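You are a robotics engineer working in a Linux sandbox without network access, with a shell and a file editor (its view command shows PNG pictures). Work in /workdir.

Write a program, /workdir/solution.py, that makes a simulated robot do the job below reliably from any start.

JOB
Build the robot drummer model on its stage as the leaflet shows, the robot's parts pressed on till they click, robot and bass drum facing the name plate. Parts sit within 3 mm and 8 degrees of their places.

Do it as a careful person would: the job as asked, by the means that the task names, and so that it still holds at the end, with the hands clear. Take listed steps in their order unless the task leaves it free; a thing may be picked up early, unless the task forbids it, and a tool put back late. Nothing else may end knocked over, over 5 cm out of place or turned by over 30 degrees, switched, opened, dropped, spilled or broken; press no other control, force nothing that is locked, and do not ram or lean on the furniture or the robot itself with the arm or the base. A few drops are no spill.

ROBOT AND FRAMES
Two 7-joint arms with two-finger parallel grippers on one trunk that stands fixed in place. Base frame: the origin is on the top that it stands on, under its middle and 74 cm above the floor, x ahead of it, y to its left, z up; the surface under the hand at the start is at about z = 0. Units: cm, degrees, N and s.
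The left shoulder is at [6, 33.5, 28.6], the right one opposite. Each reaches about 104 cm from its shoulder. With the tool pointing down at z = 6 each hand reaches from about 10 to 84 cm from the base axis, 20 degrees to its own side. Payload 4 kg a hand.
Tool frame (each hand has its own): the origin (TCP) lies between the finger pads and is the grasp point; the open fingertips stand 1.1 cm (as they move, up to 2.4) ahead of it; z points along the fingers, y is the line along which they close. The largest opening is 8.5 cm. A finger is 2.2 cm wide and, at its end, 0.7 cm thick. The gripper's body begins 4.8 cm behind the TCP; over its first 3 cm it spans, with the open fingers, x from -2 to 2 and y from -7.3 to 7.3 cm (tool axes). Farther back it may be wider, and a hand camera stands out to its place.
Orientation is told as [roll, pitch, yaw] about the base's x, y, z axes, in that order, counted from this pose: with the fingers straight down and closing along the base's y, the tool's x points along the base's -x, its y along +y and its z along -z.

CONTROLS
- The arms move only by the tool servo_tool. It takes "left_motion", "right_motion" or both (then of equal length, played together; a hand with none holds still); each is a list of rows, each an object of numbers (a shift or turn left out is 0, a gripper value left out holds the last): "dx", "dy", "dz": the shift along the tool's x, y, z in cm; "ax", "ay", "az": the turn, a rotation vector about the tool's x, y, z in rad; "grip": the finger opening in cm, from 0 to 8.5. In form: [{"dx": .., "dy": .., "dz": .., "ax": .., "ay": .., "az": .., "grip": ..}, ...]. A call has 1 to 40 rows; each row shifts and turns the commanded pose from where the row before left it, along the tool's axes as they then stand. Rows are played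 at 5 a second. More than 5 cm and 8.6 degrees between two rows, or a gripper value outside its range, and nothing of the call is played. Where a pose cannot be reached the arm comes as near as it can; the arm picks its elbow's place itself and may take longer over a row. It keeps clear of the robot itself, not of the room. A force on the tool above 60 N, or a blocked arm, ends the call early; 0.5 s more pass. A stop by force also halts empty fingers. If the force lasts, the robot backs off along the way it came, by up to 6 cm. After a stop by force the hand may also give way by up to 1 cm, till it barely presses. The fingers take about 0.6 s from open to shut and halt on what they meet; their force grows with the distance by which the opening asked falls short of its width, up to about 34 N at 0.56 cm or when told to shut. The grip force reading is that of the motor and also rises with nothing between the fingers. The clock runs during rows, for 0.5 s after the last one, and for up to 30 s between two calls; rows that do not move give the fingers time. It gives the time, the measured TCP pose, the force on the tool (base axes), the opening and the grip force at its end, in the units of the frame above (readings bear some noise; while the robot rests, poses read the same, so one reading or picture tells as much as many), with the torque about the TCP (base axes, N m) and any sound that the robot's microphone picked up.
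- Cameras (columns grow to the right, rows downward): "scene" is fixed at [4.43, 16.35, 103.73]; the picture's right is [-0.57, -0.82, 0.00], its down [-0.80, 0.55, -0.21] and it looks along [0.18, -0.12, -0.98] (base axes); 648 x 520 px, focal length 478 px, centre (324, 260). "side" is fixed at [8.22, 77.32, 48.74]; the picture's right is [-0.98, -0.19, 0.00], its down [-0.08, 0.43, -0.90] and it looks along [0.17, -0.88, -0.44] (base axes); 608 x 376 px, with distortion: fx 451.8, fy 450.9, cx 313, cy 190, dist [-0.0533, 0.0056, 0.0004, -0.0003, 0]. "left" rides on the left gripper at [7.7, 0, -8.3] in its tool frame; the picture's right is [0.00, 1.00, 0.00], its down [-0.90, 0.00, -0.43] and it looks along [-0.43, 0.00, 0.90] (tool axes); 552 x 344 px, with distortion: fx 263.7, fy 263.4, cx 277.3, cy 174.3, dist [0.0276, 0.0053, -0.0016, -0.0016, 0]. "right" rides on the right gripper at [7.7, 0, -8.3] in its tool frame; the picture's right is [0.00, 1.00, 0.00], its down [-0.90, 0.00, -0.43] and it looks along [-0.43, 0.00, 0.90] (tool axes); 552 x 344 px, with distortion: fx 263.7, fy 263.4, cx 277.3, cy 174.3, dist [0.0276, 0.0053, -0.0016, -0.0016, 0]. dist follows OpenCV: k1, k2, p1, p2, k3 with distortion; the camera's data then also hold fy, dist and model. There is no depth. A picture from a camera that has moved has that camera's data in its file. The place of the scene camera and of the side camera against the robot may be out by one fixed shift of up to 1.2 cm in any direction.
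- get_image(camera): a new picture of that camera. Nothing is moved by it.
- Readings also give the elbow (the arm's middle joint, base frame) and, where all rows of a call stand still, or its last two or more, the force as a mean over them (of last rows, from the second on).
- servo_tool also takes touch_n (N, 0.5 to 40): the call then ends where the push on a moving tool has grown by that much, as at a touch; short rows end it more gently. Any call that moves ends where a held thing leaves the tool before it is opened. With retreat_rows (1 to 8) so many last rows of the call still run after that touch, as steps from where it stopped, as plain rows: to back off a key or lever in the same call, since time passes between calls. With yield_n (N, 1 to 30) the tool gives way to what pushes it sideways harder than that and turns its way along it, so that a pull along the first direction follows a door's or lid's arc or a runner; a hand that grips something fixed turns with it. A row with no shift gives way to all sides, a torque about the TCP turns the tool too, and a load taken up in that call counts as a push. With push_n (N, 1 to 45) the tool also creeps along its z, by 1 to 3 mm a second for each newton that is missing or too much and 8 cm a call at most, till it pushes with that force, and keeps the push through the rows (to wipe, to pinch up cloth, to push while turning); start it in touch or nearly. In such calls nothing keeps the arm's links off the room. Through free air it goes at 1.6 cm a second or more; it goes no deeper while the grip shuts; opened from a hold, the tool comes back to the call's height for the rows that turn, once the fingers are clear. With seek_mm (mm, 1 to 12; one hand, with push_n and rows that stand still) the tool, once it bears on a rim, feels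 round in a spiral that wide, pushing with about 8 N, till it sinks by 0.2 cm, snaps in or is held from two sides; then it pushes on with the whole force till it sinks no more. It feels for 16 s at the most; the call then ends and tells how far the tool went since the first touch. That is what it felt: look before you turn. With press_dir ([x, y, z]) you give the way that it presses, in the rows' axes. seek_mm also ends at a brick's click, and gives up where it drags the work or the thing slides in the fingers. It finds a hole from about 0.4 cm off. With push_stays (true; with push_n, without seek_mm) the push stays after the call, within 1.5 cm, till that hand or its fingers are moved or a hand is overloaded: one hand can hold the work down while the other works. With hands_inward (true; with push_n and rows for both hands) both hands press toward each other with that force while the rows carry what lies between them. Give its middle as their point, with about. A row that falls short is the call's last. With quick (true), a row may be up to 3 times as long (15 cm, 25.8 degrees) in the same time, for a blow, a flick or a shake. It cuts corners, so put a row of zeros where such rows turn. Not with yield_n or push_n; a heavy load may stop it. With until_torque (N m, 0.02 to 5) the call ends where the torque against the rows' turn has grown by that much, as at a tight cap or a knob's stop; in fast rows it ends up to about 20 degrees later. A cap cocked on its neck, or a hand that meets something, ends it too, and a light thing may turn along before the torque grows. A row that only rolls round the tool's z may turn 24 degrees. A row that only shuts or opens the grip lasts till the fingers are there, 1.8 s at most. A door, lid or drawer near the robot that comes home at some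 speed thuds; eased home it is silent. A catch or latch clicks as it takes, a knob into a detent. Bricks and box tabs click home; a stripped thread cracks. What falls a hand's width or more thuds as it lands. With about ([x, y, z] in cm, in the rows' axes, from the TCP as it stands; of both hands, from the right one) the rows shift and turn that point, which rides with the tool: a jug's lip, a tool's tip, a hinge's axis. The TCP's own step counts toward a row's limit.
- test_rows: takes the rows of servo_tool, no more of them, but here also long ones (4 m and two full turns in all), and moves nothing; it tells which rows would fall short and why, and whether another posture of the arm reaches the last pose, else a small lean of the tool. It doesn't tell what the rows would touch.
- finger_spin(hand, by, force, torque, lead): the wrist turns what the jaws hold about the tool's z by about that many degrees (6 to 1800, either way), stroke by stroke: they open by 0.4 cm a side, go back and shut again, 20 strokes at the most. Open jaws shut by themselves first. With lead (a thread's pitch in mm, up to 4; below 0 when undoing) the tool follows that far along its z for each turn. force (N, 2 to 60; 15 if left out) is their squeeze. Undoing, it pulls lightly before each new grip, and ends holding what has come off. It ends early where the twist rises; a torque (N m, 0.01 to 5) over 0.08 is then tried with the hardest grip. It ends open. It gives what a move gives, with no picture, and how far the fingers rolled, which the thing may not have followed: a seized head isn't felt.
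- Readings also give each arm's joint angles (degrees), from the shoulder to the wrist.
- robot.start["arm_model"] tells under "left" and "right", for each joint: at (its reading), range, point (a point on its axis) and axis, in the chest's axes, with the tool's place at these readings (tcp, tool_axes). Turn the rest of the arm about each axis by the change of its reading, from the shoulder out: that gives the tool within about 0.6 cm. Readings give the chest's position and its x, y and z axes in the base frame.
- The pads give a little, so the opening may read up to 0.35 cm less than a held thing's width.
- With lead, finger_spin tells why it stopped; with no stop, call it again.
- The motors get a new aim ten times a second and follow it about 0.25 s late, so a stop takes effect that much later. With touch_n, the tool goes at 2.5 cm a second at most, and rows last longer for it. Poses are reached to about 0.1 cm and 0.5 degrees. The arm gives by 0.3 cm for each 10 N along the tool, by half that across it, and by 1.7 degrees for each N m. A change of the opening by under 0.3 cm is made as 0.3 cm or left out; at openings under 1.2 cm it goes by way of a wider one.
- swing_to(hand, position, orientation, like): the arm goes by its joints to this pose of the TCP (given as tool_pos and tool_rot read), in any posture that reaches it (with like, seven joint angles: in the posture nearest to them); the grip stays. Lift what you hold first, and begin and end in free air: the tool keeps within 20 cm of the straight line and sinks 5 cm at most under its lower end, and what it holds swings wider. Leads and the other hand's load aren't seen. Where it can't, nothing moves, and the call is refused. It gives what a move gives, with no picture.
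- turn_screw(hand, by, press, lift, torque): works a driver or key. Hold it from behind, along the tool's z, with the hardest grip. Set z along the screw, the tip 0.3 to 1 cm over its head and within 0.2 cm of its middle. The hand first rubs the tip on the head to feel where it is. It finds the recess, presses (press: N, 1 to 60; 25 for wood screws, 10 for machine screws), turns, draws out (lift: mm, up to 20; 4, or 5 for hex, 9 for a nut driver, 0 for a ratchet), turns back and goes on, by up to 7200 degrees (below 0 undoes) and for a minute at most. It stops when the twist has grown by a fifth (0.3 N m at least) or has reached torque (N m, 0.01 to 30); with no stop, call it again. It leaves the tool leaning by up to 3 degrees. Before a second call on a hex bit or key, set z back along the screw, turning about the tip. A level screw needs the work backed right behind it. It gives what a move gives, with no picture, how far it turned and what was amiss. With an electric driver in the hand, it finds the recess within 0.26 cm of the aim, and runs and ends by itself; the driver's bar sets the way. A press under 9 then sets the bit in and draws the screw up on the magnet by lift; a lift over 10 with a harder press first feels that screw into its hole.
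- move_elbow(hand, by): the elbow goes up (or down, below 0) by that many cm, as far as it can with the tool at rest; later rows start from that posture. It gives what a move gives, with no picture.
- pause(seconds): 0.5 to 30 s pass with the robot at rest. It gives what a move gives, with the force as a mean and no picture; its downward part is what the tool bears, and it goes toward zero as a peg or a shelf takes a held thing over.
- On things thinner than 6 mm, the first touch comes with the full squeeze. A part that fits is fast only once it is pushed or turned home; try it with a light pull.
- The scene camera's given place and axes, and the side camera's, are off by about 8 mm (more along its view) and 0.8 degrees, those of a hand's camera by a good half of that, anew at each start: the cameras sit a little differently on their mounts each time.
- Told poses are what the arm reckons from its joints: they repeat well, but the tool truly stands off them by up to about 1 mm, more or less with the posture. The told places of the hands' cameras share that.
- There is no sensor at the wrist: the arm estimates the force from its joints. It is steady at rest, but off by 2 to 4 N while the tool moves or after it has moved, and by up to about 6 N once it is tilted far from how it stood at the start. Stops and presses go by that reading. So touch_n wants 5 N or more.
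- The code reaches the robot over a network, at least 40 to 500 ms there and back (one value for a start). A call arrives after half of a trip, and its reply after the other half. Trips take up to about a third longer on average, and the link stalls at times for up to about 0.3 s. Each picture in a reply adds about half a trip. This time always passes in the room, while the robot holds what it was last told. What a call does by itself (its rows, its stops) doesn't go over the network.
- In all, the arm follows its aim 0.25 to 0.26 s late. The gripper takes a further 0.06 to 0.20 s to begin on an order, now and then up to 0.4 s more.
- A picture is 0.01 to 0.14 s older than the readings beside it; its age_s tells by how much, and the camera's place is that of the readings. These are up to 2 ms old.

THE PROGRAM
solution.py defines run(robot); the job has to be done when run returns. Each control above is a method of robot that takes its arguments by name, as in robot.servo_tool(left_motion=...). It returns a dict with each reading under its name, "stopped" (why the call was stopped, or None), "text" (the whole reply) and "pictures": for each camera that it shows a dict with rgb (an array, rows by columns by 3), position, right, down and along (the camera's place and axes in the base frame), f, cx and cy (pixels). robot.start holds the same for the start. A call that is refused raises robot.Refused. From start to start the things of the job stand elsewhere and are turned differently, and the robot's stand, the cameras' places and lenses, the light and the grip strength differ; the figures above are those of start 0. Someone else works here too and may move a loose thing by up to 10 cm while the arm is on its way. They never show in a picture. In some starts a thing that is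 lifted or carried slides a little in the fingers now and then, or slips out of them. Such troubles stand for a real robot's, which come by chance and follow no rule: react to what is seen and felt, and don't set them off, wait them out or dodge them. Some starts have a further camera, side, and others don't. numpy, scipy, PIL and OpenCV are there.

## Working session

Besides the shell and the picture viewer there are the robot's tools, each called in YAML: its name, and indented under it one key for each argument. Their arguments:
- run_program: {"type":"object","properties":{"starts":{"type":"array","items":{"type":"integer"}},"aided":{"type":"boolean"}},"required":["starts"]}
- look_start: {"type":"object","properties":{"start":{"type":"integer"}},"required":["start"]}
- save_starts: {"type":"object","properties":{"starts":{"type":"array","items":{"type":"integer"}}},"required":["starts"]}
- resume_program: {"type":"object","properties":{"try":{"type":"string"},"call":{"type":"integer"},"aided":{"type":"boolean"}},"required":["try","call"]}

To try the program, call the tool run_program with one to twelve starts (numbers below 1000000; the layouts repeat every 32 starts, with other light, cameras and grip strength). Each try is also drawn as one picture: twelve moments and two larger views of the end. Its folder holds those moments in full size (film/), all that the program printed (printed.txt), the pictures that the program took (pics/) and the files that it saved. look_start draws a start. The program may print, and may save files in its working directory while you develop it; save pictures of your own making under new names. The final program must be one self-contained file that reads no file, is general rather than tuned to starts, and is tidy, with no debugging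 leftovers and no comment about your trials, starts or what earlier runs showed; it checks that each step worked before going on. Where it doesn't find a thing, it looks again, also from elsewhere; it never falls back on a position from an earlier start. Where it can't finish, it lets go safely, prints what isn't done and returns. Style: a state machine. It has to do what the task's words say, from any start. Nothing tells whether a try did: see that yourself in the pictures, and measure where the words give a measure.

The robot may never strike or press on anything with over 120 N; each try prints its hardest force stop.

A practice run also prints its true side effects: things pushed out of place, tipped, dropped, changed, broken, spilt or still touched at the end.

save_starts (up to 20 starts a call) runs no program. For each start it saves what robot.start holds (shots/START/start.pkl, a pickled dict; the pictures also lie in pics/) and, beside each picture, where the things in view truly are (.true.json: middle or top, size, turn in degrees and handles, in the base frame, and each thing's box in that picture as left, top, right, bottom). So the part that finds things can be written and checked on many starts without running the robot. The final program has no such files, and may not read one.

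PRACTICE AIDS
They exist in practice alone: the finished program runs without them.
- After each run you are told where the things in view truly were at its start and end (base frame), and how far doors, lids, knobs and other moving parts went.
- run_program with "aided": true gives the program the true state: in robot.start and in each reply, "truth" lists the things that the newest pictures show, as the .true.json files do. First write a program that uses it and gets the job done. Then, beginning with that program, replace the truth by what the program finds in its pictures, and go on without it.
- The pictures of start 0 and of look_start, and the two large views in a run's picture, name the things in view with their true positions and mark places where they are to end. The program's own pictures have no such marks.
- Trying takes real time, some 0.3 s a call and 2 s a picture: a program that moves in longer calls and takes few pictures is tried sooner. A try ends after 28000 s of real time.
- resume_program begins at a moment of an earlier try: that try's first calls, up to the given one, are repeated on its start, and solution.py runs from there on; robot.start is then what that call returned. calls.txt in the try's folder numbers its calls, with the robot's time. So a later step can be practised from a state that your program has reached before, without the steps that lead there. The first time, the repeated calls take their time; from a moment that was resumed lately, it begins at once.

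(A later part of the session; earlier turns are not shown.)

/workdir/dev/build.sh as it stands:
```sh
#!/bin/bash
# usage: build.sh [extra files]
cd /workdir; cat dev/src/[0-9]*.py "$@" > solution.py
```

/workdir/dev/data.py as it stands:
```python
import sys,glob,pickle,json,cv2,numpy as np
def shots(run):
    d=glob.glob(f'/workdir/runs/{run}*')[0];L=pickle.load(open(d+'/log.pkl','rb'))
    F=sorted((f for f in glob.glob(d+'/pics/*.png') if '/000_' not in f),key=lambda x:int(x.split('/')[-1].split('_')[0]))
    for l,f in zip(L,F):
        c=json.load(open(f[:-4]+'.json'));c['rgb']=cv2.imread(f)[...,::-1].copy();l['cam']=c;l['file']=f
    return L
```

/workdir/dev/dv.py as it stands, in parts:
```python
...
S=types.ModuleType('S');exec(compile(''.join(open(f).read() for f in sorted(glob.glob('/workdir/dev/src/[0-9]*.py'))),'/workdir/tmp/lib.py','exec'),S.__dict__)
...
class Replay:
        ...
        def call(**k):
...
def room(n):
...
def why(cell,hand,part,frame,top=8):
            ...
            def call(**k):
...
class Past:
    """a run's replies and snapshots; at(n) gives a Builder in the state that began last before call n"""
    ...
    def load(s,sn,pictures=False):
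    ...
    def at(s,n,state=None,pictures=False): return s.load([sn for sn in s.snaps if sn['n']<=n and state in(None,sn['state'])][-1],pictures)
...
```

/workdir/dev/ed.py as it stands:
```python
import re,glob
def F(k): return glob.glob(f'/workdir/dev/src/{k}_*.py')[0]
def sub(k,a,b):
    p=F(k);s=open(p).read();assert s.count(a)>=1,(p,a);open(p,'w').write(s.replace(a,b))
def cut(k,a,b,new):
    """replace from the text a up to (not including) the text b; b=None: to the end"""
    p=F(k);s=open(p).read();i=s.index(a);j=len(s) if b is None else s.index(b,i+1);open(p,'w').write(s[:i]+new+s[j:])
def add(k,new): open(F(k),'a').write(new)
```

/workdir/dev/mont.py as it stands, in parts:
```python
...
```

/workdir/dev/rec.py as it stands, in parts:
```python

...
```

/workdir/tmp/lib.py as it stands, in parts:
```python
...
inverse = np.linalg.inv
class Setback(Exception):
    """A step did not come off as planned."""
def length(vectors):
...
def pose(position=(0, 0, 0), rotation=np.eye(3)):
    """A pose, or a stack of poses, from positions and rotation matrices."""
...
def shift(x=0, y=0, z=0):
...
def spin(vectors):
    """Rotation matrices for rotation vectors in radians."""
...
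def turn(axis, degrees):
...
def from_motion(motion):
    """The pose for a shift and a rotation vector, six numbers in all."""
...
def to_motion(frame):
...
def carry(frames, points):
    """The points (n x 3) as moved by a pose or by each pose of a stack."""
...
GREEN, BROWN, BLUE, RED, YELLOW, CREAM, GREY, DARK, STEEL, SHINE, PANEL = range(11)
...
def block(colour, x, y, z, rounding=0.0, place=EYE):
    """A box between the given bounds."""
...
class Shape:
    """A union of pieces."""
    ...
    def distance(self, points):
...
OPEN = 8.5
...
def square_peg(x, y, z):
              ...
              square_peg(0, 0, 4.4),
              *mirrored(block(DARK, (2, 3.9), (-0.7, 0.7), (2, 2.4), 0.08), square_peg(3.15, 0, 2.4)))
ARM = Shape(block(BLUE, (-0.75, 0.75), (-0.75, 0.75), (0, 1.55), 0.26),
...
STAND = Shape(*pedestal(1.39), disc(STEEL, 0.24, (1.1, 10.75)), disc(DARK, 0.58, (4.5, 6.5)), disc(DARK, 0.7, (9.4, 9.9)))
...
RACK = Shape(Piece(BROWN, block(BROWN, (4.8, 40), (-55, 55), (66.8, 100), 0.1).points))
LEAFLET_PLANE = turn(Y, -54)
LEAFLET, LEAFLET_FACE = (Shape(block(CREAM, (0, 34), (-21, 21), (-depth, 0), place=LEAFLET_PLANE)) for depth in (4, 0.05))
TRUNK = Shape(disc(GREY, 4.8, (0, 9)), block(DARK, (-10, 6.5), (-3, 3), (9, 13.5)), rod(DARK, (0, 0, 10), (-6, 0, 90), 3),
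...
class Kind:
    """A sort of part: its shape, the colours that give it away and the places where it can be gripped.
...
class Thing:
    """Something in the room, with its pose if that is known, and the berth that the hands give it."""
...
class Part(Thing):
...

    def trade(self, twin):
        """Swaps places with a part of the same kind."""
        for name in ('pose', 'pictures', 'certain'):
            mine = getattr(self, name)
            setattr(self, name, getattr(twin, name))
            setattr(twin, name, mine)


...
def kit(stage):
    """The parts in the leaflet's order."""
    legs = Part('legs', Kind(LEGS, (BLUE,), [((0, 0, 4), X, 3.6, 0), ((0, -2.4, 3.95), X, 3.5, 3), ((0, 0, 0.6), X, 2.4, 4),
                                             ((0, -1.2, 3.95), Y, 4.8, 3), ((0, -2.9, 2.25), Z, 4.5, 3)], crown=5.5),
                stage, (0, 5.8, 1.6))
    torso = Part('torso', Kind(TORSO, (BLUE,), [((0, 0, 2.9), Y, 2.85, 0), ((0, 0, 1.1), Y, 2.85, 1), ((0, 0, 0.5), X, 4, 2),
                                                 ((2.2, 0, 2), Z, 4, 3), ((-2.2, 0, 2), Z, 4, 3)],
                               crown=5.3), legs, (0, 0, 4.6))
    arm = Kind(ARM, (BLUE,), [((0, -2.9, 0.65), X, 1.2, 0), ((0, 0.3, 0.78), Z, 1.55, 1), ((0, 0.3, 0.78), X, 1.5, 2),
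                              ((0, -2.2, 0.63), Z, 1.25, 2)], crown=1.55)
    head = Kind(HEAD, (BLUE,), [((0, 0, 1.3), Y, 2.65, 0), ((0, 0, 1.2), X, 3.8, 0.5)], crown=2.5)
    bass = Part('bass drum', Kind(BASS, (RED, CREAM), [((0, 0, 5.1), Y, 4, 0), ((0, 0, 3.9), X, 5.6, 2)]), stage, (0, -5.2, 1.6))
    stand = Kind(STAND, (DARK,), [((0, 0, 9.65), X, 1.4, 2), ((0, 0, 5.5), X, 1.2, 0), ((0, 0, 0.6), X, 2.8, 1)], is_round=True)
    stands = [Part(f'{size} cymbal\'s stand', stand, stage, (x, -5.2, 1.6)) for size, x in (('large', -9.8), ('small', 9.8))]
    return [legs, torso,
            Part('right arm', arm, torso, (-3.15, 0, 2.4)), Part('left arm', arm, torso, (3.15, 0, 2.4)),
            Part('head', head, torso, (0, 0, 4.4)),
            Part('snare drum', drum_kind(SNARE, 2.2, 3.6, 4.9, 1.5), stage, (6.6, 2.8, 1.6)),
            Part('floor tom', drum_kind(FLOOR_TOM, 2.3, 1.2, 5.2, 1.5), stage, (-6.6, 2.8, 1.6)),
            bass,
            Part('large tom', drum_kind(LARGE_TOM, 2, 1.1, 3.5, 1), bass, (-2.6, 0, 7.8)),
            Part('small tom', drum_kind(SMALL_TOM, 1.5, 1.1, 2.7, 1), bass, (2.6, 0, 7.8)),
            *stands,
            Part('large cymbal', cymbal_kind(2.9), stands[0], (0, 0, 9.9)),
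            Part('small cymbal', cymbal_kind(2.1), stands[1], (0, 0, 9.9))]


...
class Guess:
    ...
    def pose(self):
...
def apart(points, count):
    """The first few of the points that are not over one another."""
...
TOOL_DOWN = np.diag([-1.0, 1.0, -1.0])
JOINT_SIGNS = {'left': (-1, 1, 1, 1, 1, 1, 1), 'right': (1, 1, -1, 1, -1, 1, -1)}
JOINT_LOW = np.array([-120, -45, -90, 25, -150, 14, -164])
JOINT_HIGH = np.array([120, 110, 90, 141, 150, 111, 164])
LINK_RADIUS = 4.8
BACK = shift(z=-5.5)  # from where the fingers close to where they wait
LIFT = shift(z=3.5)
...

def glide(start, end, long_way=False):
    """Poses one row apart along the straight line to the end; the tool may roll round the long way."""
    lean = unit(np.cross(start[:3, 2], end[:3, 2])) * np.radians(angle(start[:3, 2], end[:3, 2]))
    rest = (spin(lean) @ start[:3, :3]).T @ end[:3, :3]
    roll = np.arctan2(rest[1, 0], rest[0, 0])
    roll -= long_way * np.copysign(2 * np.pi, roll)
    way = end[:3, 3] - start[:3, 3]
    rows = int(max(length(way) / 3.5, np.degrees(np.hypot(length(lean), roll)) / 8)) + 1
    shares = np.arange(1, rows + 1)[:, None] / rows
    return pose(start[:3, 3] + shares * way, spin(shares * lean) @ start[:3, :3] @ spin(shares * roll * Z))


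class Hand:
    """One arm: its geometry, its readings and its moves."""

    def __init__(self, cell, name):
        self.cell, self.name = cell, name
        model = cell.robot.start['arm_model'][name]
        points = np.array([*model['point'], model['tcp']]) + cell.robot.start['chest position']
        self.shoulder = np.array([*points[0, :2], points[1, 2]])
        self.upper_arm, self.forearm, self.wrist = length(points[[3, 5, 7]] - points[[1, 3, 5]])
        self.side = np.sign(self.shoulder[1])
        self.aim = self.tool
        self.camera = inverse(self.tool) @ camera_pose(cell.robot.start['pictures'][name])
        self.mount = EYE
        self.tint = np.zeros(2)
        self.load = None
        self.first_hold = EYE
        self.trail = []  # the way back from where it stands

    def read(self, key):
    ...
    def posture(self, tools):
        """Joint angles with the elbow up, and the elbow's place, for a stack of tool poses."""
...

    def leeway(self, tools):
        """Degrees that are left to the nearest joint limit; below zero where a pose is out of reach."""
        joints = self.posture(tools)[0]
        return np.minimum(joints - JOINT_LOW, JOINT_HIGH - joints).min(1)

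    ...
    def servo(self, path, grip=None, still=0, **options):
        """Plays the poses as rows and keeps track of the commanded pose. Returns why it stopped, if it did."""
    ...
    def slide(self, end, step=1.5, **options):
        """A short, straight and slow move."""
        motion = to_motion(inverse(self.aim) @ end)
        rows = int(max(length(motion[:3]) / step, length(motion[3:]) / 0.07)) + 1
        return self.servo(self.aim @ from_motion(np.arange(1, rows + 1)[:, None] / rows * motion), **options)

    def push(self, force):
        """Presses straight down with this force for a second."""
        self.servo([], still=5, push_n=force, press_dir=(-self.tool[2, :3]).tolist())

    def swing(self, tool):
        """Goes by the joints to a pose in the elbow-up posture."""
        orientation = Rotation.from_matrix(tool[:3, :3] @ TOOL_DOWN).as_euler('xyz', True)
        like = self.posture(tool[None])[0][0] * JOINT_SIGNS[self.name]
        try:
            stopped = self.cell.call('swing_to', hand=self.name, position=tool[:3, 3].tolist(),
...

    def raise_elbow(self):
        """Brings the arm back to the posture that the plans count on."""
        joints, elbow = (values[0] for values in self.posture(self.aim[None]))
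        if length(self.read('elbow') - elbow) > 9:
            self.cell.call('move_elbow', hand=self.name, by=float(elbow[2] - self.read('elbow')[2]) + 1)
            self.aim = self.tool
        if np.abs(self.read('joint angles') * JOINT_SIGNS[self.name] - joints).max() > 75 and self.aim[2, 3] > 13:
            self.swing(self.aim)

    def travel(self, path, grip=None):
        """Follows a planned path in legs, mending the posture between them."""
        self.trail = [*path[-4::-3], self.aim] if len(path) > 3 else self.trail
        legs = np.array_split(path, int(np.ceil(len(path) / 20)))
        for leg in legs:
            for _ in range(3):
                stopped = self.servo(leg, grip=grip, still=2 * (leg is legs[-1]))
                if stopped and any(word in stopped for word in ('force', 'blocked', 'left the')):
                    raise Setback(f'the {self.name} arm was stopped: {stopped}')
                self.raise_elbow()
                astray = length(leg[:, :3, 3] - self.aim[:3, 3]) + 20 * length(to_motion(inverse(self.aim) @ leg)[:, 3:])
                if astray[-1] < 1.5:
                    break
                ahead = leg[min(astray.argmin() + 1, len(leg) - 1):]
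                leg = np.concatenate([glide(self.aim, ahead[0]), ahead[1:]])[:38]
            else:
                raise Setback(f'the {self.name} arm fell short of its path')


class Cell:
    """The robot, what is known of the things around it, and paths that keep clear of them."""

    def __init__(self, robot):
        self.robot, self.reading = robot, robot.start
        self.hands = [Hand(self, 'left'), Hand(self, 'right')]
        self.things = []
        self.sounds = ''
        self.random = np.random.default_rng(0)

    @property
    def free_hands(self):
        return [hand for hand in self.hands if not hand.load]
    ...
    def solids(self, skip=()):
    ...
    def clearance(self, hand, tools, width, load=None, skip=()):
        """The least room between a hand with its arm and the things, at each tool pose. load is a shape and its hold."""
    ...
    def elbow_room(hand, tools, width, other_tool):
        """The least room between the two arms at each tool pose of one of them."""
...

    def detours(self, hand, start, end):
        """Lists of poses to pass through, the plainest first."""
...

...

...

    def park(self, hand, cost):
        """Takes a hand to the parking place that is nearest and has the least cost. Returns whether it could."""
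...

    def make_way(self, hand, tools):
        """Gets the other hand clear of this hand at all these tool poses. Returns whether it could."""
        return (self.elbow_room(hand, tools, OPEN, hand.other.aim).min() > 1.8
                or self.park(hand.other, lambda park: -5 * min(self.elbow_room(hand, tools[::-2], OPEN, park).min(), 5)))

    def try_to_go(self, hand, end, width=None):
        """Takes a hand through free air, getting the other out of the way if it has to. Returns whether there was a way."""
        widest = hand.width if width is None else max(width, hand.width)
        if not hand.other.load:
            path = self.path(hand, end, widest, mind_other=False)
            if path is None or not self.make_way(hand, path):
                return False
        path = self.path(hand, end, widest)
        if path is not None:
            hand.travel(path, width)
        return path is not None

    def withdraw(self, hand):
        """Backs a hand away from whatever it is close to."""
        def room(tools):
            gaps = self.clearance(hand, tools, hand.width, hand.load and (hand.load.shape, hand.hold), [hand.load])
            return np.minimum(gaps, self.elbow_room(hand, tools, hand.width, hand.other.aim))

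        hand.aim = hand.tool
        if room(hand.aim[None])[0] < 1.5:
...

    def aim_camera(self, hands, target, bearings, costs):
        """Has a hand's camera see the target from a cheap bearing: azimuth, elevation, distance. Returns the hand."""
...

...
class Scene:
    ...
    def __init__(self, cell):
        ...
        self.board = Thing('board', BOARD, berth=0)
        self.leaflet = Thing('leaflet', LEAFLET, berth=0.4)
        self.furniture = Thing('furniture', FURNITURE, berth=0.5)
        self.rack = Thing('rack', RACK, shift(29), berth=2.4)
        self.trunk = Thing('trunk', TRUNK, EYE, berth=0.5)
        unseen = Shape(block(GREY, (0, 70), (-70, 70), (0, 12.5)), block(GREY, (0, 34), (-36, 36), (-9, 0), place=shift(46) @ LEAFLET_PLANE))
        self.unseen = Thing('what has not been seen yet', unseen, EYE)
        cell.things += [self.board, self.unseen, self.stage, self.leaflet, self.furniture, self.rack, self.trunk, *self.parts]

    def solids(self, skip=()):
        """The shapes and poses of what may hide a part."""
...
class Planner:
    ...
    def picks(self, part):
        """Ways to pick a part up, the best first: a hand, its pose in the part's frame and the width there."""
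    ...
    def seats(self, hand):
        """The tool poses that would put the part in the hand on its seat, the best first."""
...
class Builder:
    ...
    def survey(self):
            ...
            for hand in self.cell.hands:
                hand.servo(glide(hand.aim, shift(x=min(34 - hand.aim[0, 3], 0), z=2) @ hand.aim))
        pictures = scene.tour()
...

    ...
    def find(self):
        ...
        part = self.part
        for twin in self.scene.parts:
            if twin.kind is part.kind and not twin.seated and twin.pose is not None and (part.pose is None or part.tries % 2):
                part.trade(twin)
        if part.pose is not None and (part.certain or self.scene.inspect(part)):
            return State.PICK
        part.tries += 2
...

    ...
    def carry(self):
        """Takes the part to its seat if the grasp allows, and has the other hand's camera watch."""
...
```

View /workdir/tmp/a.png

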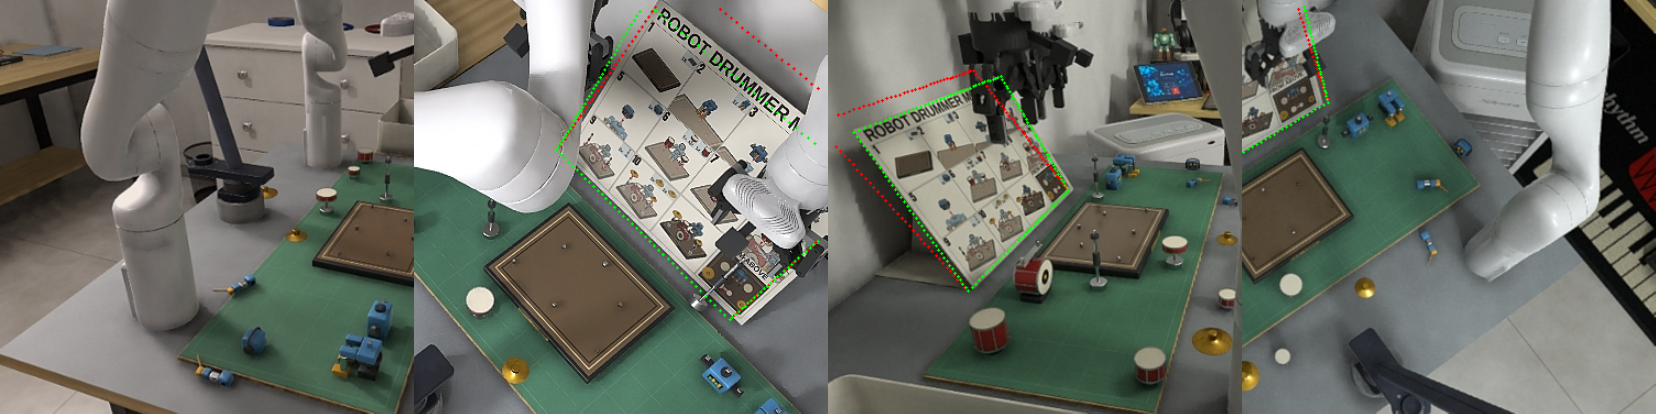

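```bash
cd /workdir && cp -r dev/src /workdir/tmp/src_020 && cat > /tmp/e.py <<'EOF'
from ed import *
sub(21,"turn(Y, -54)","turn(Y, -62.5)")
sub(21,"block(CREAM, (0, 34), (-21, 21)","block(CREAM, (0, 29.7), (-21, 21)")
sub(21,"square_peg(3.15, 0, 2.4)","square_peg(3.2, 0, 2.4)")
sub(22,"(-3.15, 0, 2.4)","(-3.2, 0, 2.4)");sub(22,"(3.15, 0, 2.4)","(3.2, 0, 2.4)")
sub(22,"(0, 0, 9.9))","(0, 0, 9.8))")
sub(22,"""    stand = Kind(STAND, (DARK,), [((0, 0, 9.65), X, 1.4, 2), ((0, 0, 5.5), X, 1.2, 0), ((0, 0, 0.6), X, 2.8, 1)], is_round=True)
""","""    stand = Kind(STAND, (DARK,), [((0, 0, 9.65), X, 1.4, 2), ((0, 0, 5.5), X, 1.2, 0), ((0, 0, 4.8), X, 1.2, 0.7),
                                  ((0, 0, 0.6), X, 2.8, 1)], is_round=True)
""")
sub(50,"Thing('leaflet', LEAFLET, berth=0.4)","Thing('leaflet', LEAFLET, berth=0.2)")
sub(50,"shift(29), berth=2.4)","shift(29), berth=3.2)")
sub(50,"""        unseen = Shape(block(GREY, (0, 70), (-70, 70), (0, 12.5)), block(GREY, (0, 34), (-36, 36), (-9, 0), place=shift(46) @ LEAFLET_PLANE))
""","""        unseen = Shape(block(GREY, (0, 70), (-70, 70), (0, 12.5)),
                       block(GREY, (0, 30), (-36, 36), (-9, 0), place=shift(46) @ LEAFLET_PLANE))
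""")
sub(40,"JOINT_LOW =","JOINT_AXES = np.array([Z, Y, Z, Y, Z, Y, Z])\nJOINT_LOW =")
sub(40,"BACK = shift","WIDE, NARROW = 1.7, 0.85  # the room that paths leave: as a rule, and where they are taken slowly\nBACK = shift")
cut(40,"def glide(","class Hand",'''def leading(flags):
    """How many of the flags are set before the first that is not."""
    return np.logical_and.accumulate(flags).sum()


def glide(start, end, step=3.5, sweep=0.14):
    """Poses along the straight line to the end, at most so many cm and radians apart."""
    motion = to_motion(inverse(start) @ end)
    rows = int(max(length(motion[:3]) / step, length(motion[3:]) / sweep)) + 1
    return start @ from_motion(np.arange(1, rows + 1)[:, None] / rows * motion)


''')
sub(40,"        self.trail = []  # the way back from where it stands\n","")
sub(40,"    def leeway(self, tools):",'''    def chain(self, joints):
        """The frames that follow each of the seven joints at these angles, and then the tool's."""
        frames = [pose(self.shoulder)]
        for axis, angles, reach in zip(JOINT_AXES, joints.T, (0, 0, self.upper_arm, 0, self.forearm, 0, self.wrist)):
            frames.append(frames[-1] @ turn(axis, angles) @ shift(z=reach))
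        return np.array([*frames[1:], frames[-1] @ turn(Z, 180)])

    def rows(self, start, end, pace):
        """Joint angles, one row apart at this share of the full pace, from one posture to another."""
        tools = self.chain(np.linspace(start, end, 9))[-1]
        steps = to_motion(inverse(tools[:-1]) @ tools[1:])
        count = int(8 * max(length(steps[:, :3]).max() / 3.4, length(steps[:, 3:]).max() / 0.135) / pace) + 1
        return np.linspace(start, end, count + 1)[1:]

    def elbows(self, path):
        """Where the elbow really goes along a path: the arm follows it with the least turning of its joints."""
        joints, elbows = self.read('joint angles') * JOINT_SIGNS[self.name], []
        for goal in np.repeat(path, 2, 0):
            frames = self.chain(joints)
            tool, lines = frames[7], np.einsum('ijk,ik->ij', frames[:7, :3, :3], JOINT_AXES)
            levers = np.c_[np.cross(lines, tool[:3, 3] - frames[:7, :3, 3]) @ tool[:3, :3], lines @ tool[:3, :3]]
            joints = joints + np.degrees(to_motion(inverse(tool) @ goal) @ np.linalg.pinv(levers))
            elbows.append(frames[3, :3, 3])
        return elbows[1::2]

    def leeway(self, tools):''')
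cut(40,"        motion = to_motion(inverse(self.aim) @ end)\n        rows","    def push(","""        return self.servo(glide(self.aim, end, step, 0.07), **options)

""")
cut(40,"    def swing(self, tool)","class Cell:",'''    def raise_elbow(self):
        """Brings the elbow most of the way back up."""
        elbow, planned = self.read('elbow'), self.posture(self.aim[None])[1][0]
        if length(elbow - planned) > 6.5:
            self.cell.call('move_elbow', hand=self.name, by=float(planned[2] - elbow[2]) + 1)
            self.aim = self.tool

    def reset_posture(self):
        """Swings the arm into the very posture that the plans count on."""
        like = self.posture(self.aim[None])[0][0] * JOINT_SIGNS[self.name]
        orientation = Rotation.from_matrix(self.aim[:3, :3] @ TOOL_DOWN).as_euler('xyz', True)
        if np.abs(self.read('joint angles') - like).max() < 35 or self.aim[2, 3] > 15:
            with contextlib.suppress(self.cell.robot.Refused):
                self.cell.call('swing_to', hand=self.name, position=self.aim[:3, 3].tolist(),
                               orientation=orientation.tolist(), like=like.tolist())
            self.aim = self.tool

    def steady_rows(self, path):
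        """How many rows can be played before the elbow strays far from its planned way, or toward something."""
        elbows = np.array([self.elbows(path), self.posture(path)[1]])
        real, planned = np.min([shape.distance(carry(inverse(frame), elbows)) for shape, frame in self.cell.solids()], 0)
        return leading((length(elbows[0] - elbows[1]) < 13) & (real > np.minimum(planned - 1, 11.5)))

    def travel(self, path, grip=None):
        """Follows a planned path in legs, and mends the posture between them."""
        shortfalls = 0
        while len(path):
            for mend in (self.raise_elbow, self.reset_posture):
                if self.steady_rows(path[:3]) < len(path[:3]):
                    mend()
            path = np.concatenate([glide(self.aim, path[0]), path[1:]])
            leg, path = np.split(path, [max(self.steady_rows(path[:36]), 2)])
            stopped = self.servo(leg, grip=grip, still=0 if len(path) else 2)
            if stopped and any(word in stopped for word in ('force', 'blocked', 'left the')):
                raise Setback(f'the {self.name} arm was stopped: {stopped}')
            astray = length(to_motion(inverse(self.aim) @ leg) * (1, 1, 1, 20, 20, 20))
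            if astray[-1] > 1.5:
                shortfalls += 1
                if shortfalls > 2:
                    raise Setback(f'the {self.name} arm fell short of its path')
                self.raise_elbow()
                path = np.concatenate([leg[min(astray.argmin() + 1, len(leg) - 1):], path])


''')
cut(40,"    def detours(","    def park(",'''    def room(self, hand, tools, width, mind_other=True):
        """The least room around a hand, its arm and its load at each tool pose."""
        gaps = self.clearance(hand, tools, width, hand.load and (hand.load.shape, hand.hold), [hand.load])
        return np.minimum(gaps, self.elbow_room(hand, tools, width, hand.other.aim)) if mind_other else gaps

    def path(self, hand, end, width, mind_other=True):
        """Poses that lead the hand to the end without touching anything, or None."""
        def clear_rows(start, stop, margin):
            rows = hand.rows(start, stop, margin / WIDE)
            tools = hand.chain(rows)[-1]
            offsets = to_motion((inverse(ends)[:, None] @ tools).reshape(-1, 4, 4)).reshape(2, -1, 6)
            away = np.maximum(length(offsets * (1, 1, 1, 15, 15, 15)) - 4, 0)
            wanted = np.minimum((rooms[:, None] + 0.1 * away).min(0), margin) - 0.15
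            count = leading((self.room(hand, tools, width, mind_other) > wanted) & (tools[:, 2, 3] > ends[:, 2, 3].min() - 3))
            return rows[:count], count == len(rows)

        ends = np.array([hand.aim, end])
        rooms = self.room(hand, ends, width, mind_other)
        if rooms[1] < 0:
            return None
        route = self.plain_route(hand, ends, clear_rows)
        route = self.winding_route(hand, ends, clear_rows) if route is None else route
        return None if route is None else np.concatenate([hand.chain(route)[-1, :-1], ends[1:]])

    @staticmethod
    def plain_route(hand, ends, clear_rows):
        """Joint angles that go up, across and down again, or None."""
        is_near = length(ends[1, :3, 3] - ends[0, :3, 3]) < 10
        for height in (0, 8, 12, 16, 20, 24)[0 if is_near else 1 if hand.load else 3:]:
            raised = pose(np.maximum(height - ends[:, 2:3, 3], 0) * Z) @ ends
            stops, legs = hand.posture(np.array([ends[0], *raised, ends[1]]))[0], []
            for start, stop in zip(stops, stops[1:]):
                rows, is_through = clear_rows(start, stop, WIDE)
                if not is_through:
                    break
                legs += [rows] if np.abs(stop - start).max() > 0.01 else []
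            else:
                return np.concatenate(legs or [stops[-1:]])
        return None

    def winding_route(self, hand, ends, clear_rows):
        """Joint angles that are found by growing routes from both ends in random steps till two meet, or None."""
        trees = [[joints[None]] for joints in hand.posture(ends)[0]]
        for attempt in range(240):
            mine, theirs = trees[attempt % 2], trees[1 - attempt % 2]
            route = mine[self.random.integers(len(mine))]
            tool = hand.chain(route[-1])[-1]
            tool = pose(self.random.normal((0, 0, 3), 7)) @ tool @ pose(rotation=spin(self.random.normal(0, 0.25, 3)))
            rows, _ = clear_rows(route[-1], np.clip(hand.posture(tool[None])[0][0], JOINT_LOW, JOINT_HIGH), NARROW)
            if len(rows) > 2:
                route = np.concatenate([route, rows])
                other = min(theirs, key=lambda branch: length((branch[-1] - route[-1]) * (3, 3, 0, 3, 2, 2, 1)))
                rows, is_through = clear_rows(route[-1], other[-1], NARROW)
                if is_through:
                    return self.shortened(np.concatenate([route, rows, other[-2::-1]])[::1 - attempt % 2 * 2], clear_rows)
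                mine += [route, np.concatenate([route, rows[:-2]])]
        return None

    def shortened(self, route, clear_rows):
        for _ in range(20):
            first, last = np.sort(self.random.integers(len(route), size=2))
            rows, is_through = clear_rows(route[first], route[last], WIDE)
            if is_through and len(rows) < last - first:
                route = np.concatenate([route[:first + 1], rows, route[last + 1:]])
        return route

''')
cut(40,"    def make_way(","    def aim_camera(",'''    def make_way(self, hand, tools):
        """Gets the other hand clear of this hand at all these tool poses. Returns whether it could."""
        if self.elbow_room(hand, tools, OPEN, hand.other.aim).min() < WIDE:
            self.park(hand.other, lambda park: -5 * min(self.elbow_room(hand, tools[::-2], OPEN, park).min(), 5))
        return self.elbow_room(hand, tools, OPEN, hand.other.aim).min() >= WIDE

    def try_to_go(self, hand, end, width=None):
        """Takes a hand through free air, getting the other out of the way if it has to. Returns whether there was a way."""
        widest = hand.width if width is None else max(width, hand.width)
        path = self.path(hand, end, widest, mind_other=bool(hand.other.load))
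        if path is not None and not hand.other.load and not self.make_way(hand, path):
            path = self.path(hand, end, widest)
        if path is not None:
            hand.travel(path, width)
        return path is not None

    def withdraw(self, hand):
        """Backs a hand away from whatever it is close to."""
        hand.aim = hand.tool
        if self.room(hand, hand.aim[None], hand.width)[0] < 1.5:
            ways = np.array([hand.aim @ shift(z=-5), shift(z=4) @ hand.aim][::-1 if hand.load else 1])
            hand.slide(ways[int(np.diff(self.room(hand, ways, hand.width))[0] > 2)], step=1)

''')
cut(70,"        for twin in self.scene.parts:","        if part.pose is not None and (part.certain",'''        for twin in self.scene.parts:
            if twin.kind is part.kind and twin is not part and not twin.seated and twin.pose is not None:
                if part.pose is None or part.crosses(twin) != (part.tries // 2 % 2 == 1):
                    part.trade(twin)
''')
sub(22,"    def trade(self, twin):",'''    def crosses(self, twin):
        """Whether this part and one of the same kind would pass each other on the ways to their seats."""
        return (self.centre - twin.centre)[1] * (self.seat - twin.seat)[1, 3] < 0

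    def trade(self, twin):''')
sub(70,"""                hand.servo(glide(hand.aim, shift(x=min(34 - hand.aim[0, 3], 0), z=2) @ hand.aim))""","""                hand.travel(glide(hand.aim, shift(x=min(34 - hand.aim[0, 3], 0), z=2) @ hand.aim))""")
EOF
dev/py /tmp/e.py; python3 dev/lint.py | grep -v "unused local"; cat > /tmp/t.py <<'EOF'
from dv import *
def rep(c,h,end,w):
    t=time.time();p=c.path(h,end,w,False);t=time.time()-t
    if p is None: print(h.name,'none %.1f'%t,c.room(h,np.array([h.aim,end]),w,False));return
    st=S.to_motion(S.inverse(np.concatenate([h.aim[None],p[:-1]]))@p)
    print(h.name,len(p),'%.1fs'%t,'room %.2f'%c.room(h,p,w,False).min(),'max step %.1f %.1f'%(S.length(st[:,:3]).max(),np.degrees(S.length(st[:,3:]).max())),'z',p[:,2,3].min().round(),p[:,2,3].max().round(),'steady',h.steady_rows(p[:36]))
for run,n in (('020_start11',610),('020_start1',503),('020_start3',386),('020_start3',268),('020_start3',75),('020_start0',335)):
    P=Past(run);b=P.at(n,'CARRY')
    for t in b.planner.seats(b.hand)[:2]: rep(b.cell,b.hand,S.LIFT@t,b.hand.width)
P=Past('020_start11');b=P.at(537,'PICK')
for h,g,w in b.planner.picks(b.part): print(g[:3,3],g[:3,2],w,end=' ');rep(b.cell,h,b.part.pose@g@S.BACK,8.5)
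b=P.at(560,'PICK')
for h,g,w in b.planner.picks(b.part): print(g[:3,3],g[:3,2],w,h.name)
for h in b.cell.hands: why(b.cell,h,b.part,b.part.pose,3)
h=b.cell.hands[0];print(np.abs(h.chain(h.posture(h.tool[None])[0])[-1,0]-h.tool).max(),h.elbows(h.tool[None]),h.read('elbow'))
EOF
dev/py /tmp/t.py
```

```text
unused globals []
long [722, 773, 1237, 1358, 1367, 1544, 1568, 1585, 1874]
left 40 0.7s room 0.86 max step 2.8 4.8 z 8.0 27.0 steady 36
left 48 0.2s room 0.92 max step 2.9 6.4 z 8.0 24.0 steady 36
right 21 0.5s room 0.75 max step 3.3 7.1 z 8.0 19.0 steady 21
right 23 0.2s room 0.73 max step 3.2 7.4 z 6.0 30.0 steady 23
right 26 0.1s room 1.06 max step 3.1 4.4 z 11.0 18.0 steady 0
right 62 0.4s room 0.72 max step 3.3 5.4 z 11.0 28.0 steady 0
left 27 0.0s room 1.53 max step 2.8 7.6 z 12.0 16.0 steady 26
right 32 0.0s room 1.89 max step 3.1 7.5 z 11.0 20.0 steady 32
left 17 0.2s room 1.52 max step 3.4 5.4 z 11.0 24.0 steady 17
[-1.14  1.36  6.52] [ 0.56 -0.66 -0.5 ] 1.2 right 68 0.2s room 0.89 max step 2.4 7.8 z 12.0 31.0 steady 13
[-0.92  1.09  6.32] [ 0.56 -0.66 -0.5 ] 1.2 right 64 0.5s room 0.73 max step 2.6 7.6 z 10.0 23.0 steady 34
[-1.31  1.56  6.67] [ 0.56 -0.66 -0.5 ] 1.2 right 76 0.6s room 1.01 max step 3.3 7.6 z 12.0 24.0 steady 27
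[-0.92  1.09  5.62] [ 0.56 -0.66 -0.5 ] 1.2 right 88 0.2s room 1.53 max step 3.3 7.7 z 11.0 34.0 steady 18
[-0.52  0.62  5.61] [ 0.45 -0.54 -0.71] 1.2 left 21 0.0s room 1.81 max step 3.0 7.6 z 11.0 20.0 steady 21
[-0.7   0.41  5.61] [ 0.61 -0.35 -0.71] 1.2 left 19 0.0s room 2.42 max step 3.0 7.5 z 11.0 21.0 steady 19
[-1.54  0.89  5.82] [ 0.75 -0.43 -0.5 ] 1.2 right
[-1.76  1.02  6.67] [ 0.75 -0.43 -0.5 ] 1.2 right
[-1.76  1.02  5.97] [ 0.75 -0.43 -0.5 ] 1.2 right
[-1.75  0.31  6.52] [ 0.85 -0.15 -0.5 ] 1.2 right
[-1.15  0.2   6.67] [ 0.7  -0.12 -0.71] 1.2 left
[-1.43  0.25  6.25] [ 0.7  -0.12 -0.71] 1.2 left
[-0.8   0.14  5.61] [ 0.7  -0.12 -0.71] 1.2 left
[-1.64  0.29  7.16] [ 0.7  -0.12 -0.71] 1.2 left
left tilt ok 2609 reach ok 703
   g 240 w 1.2 tilt 59 lee 15 [('snare drum', 1.56), ('leaflet', 1.7)]
   g 160 w 1.2 tilt 59 lee 15 [('leaflet', 1.48), ('snare drum', 1.89)]
   g 238 w 1.2 tilt 44 lee 28 [('leaflet', 1.42), ('board', 2.75)]
right tilt ok 2609 reach ok 1119
   g 236 w 1.2 tilt 34 lee 23 [('leaflet', 0.53), ('head', 1.94)]
   g 155 w 1.2 tilt 14 lee 5 [('rack', 0.43), ('leaflet', 0.75)]
   g 154 w 1.2 tilt 14 lee 5 [('rack', 0.43), ('leaflet', 0.75)]
7.105427357601002e-15 [array([ 5.28, 33.45, 70.65])] [ 5.7  33.8  70.71]
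```

```bash
cd /workdir && dev/build.sh dev/rec.py dev/log.py
```

```text
(no output)
```

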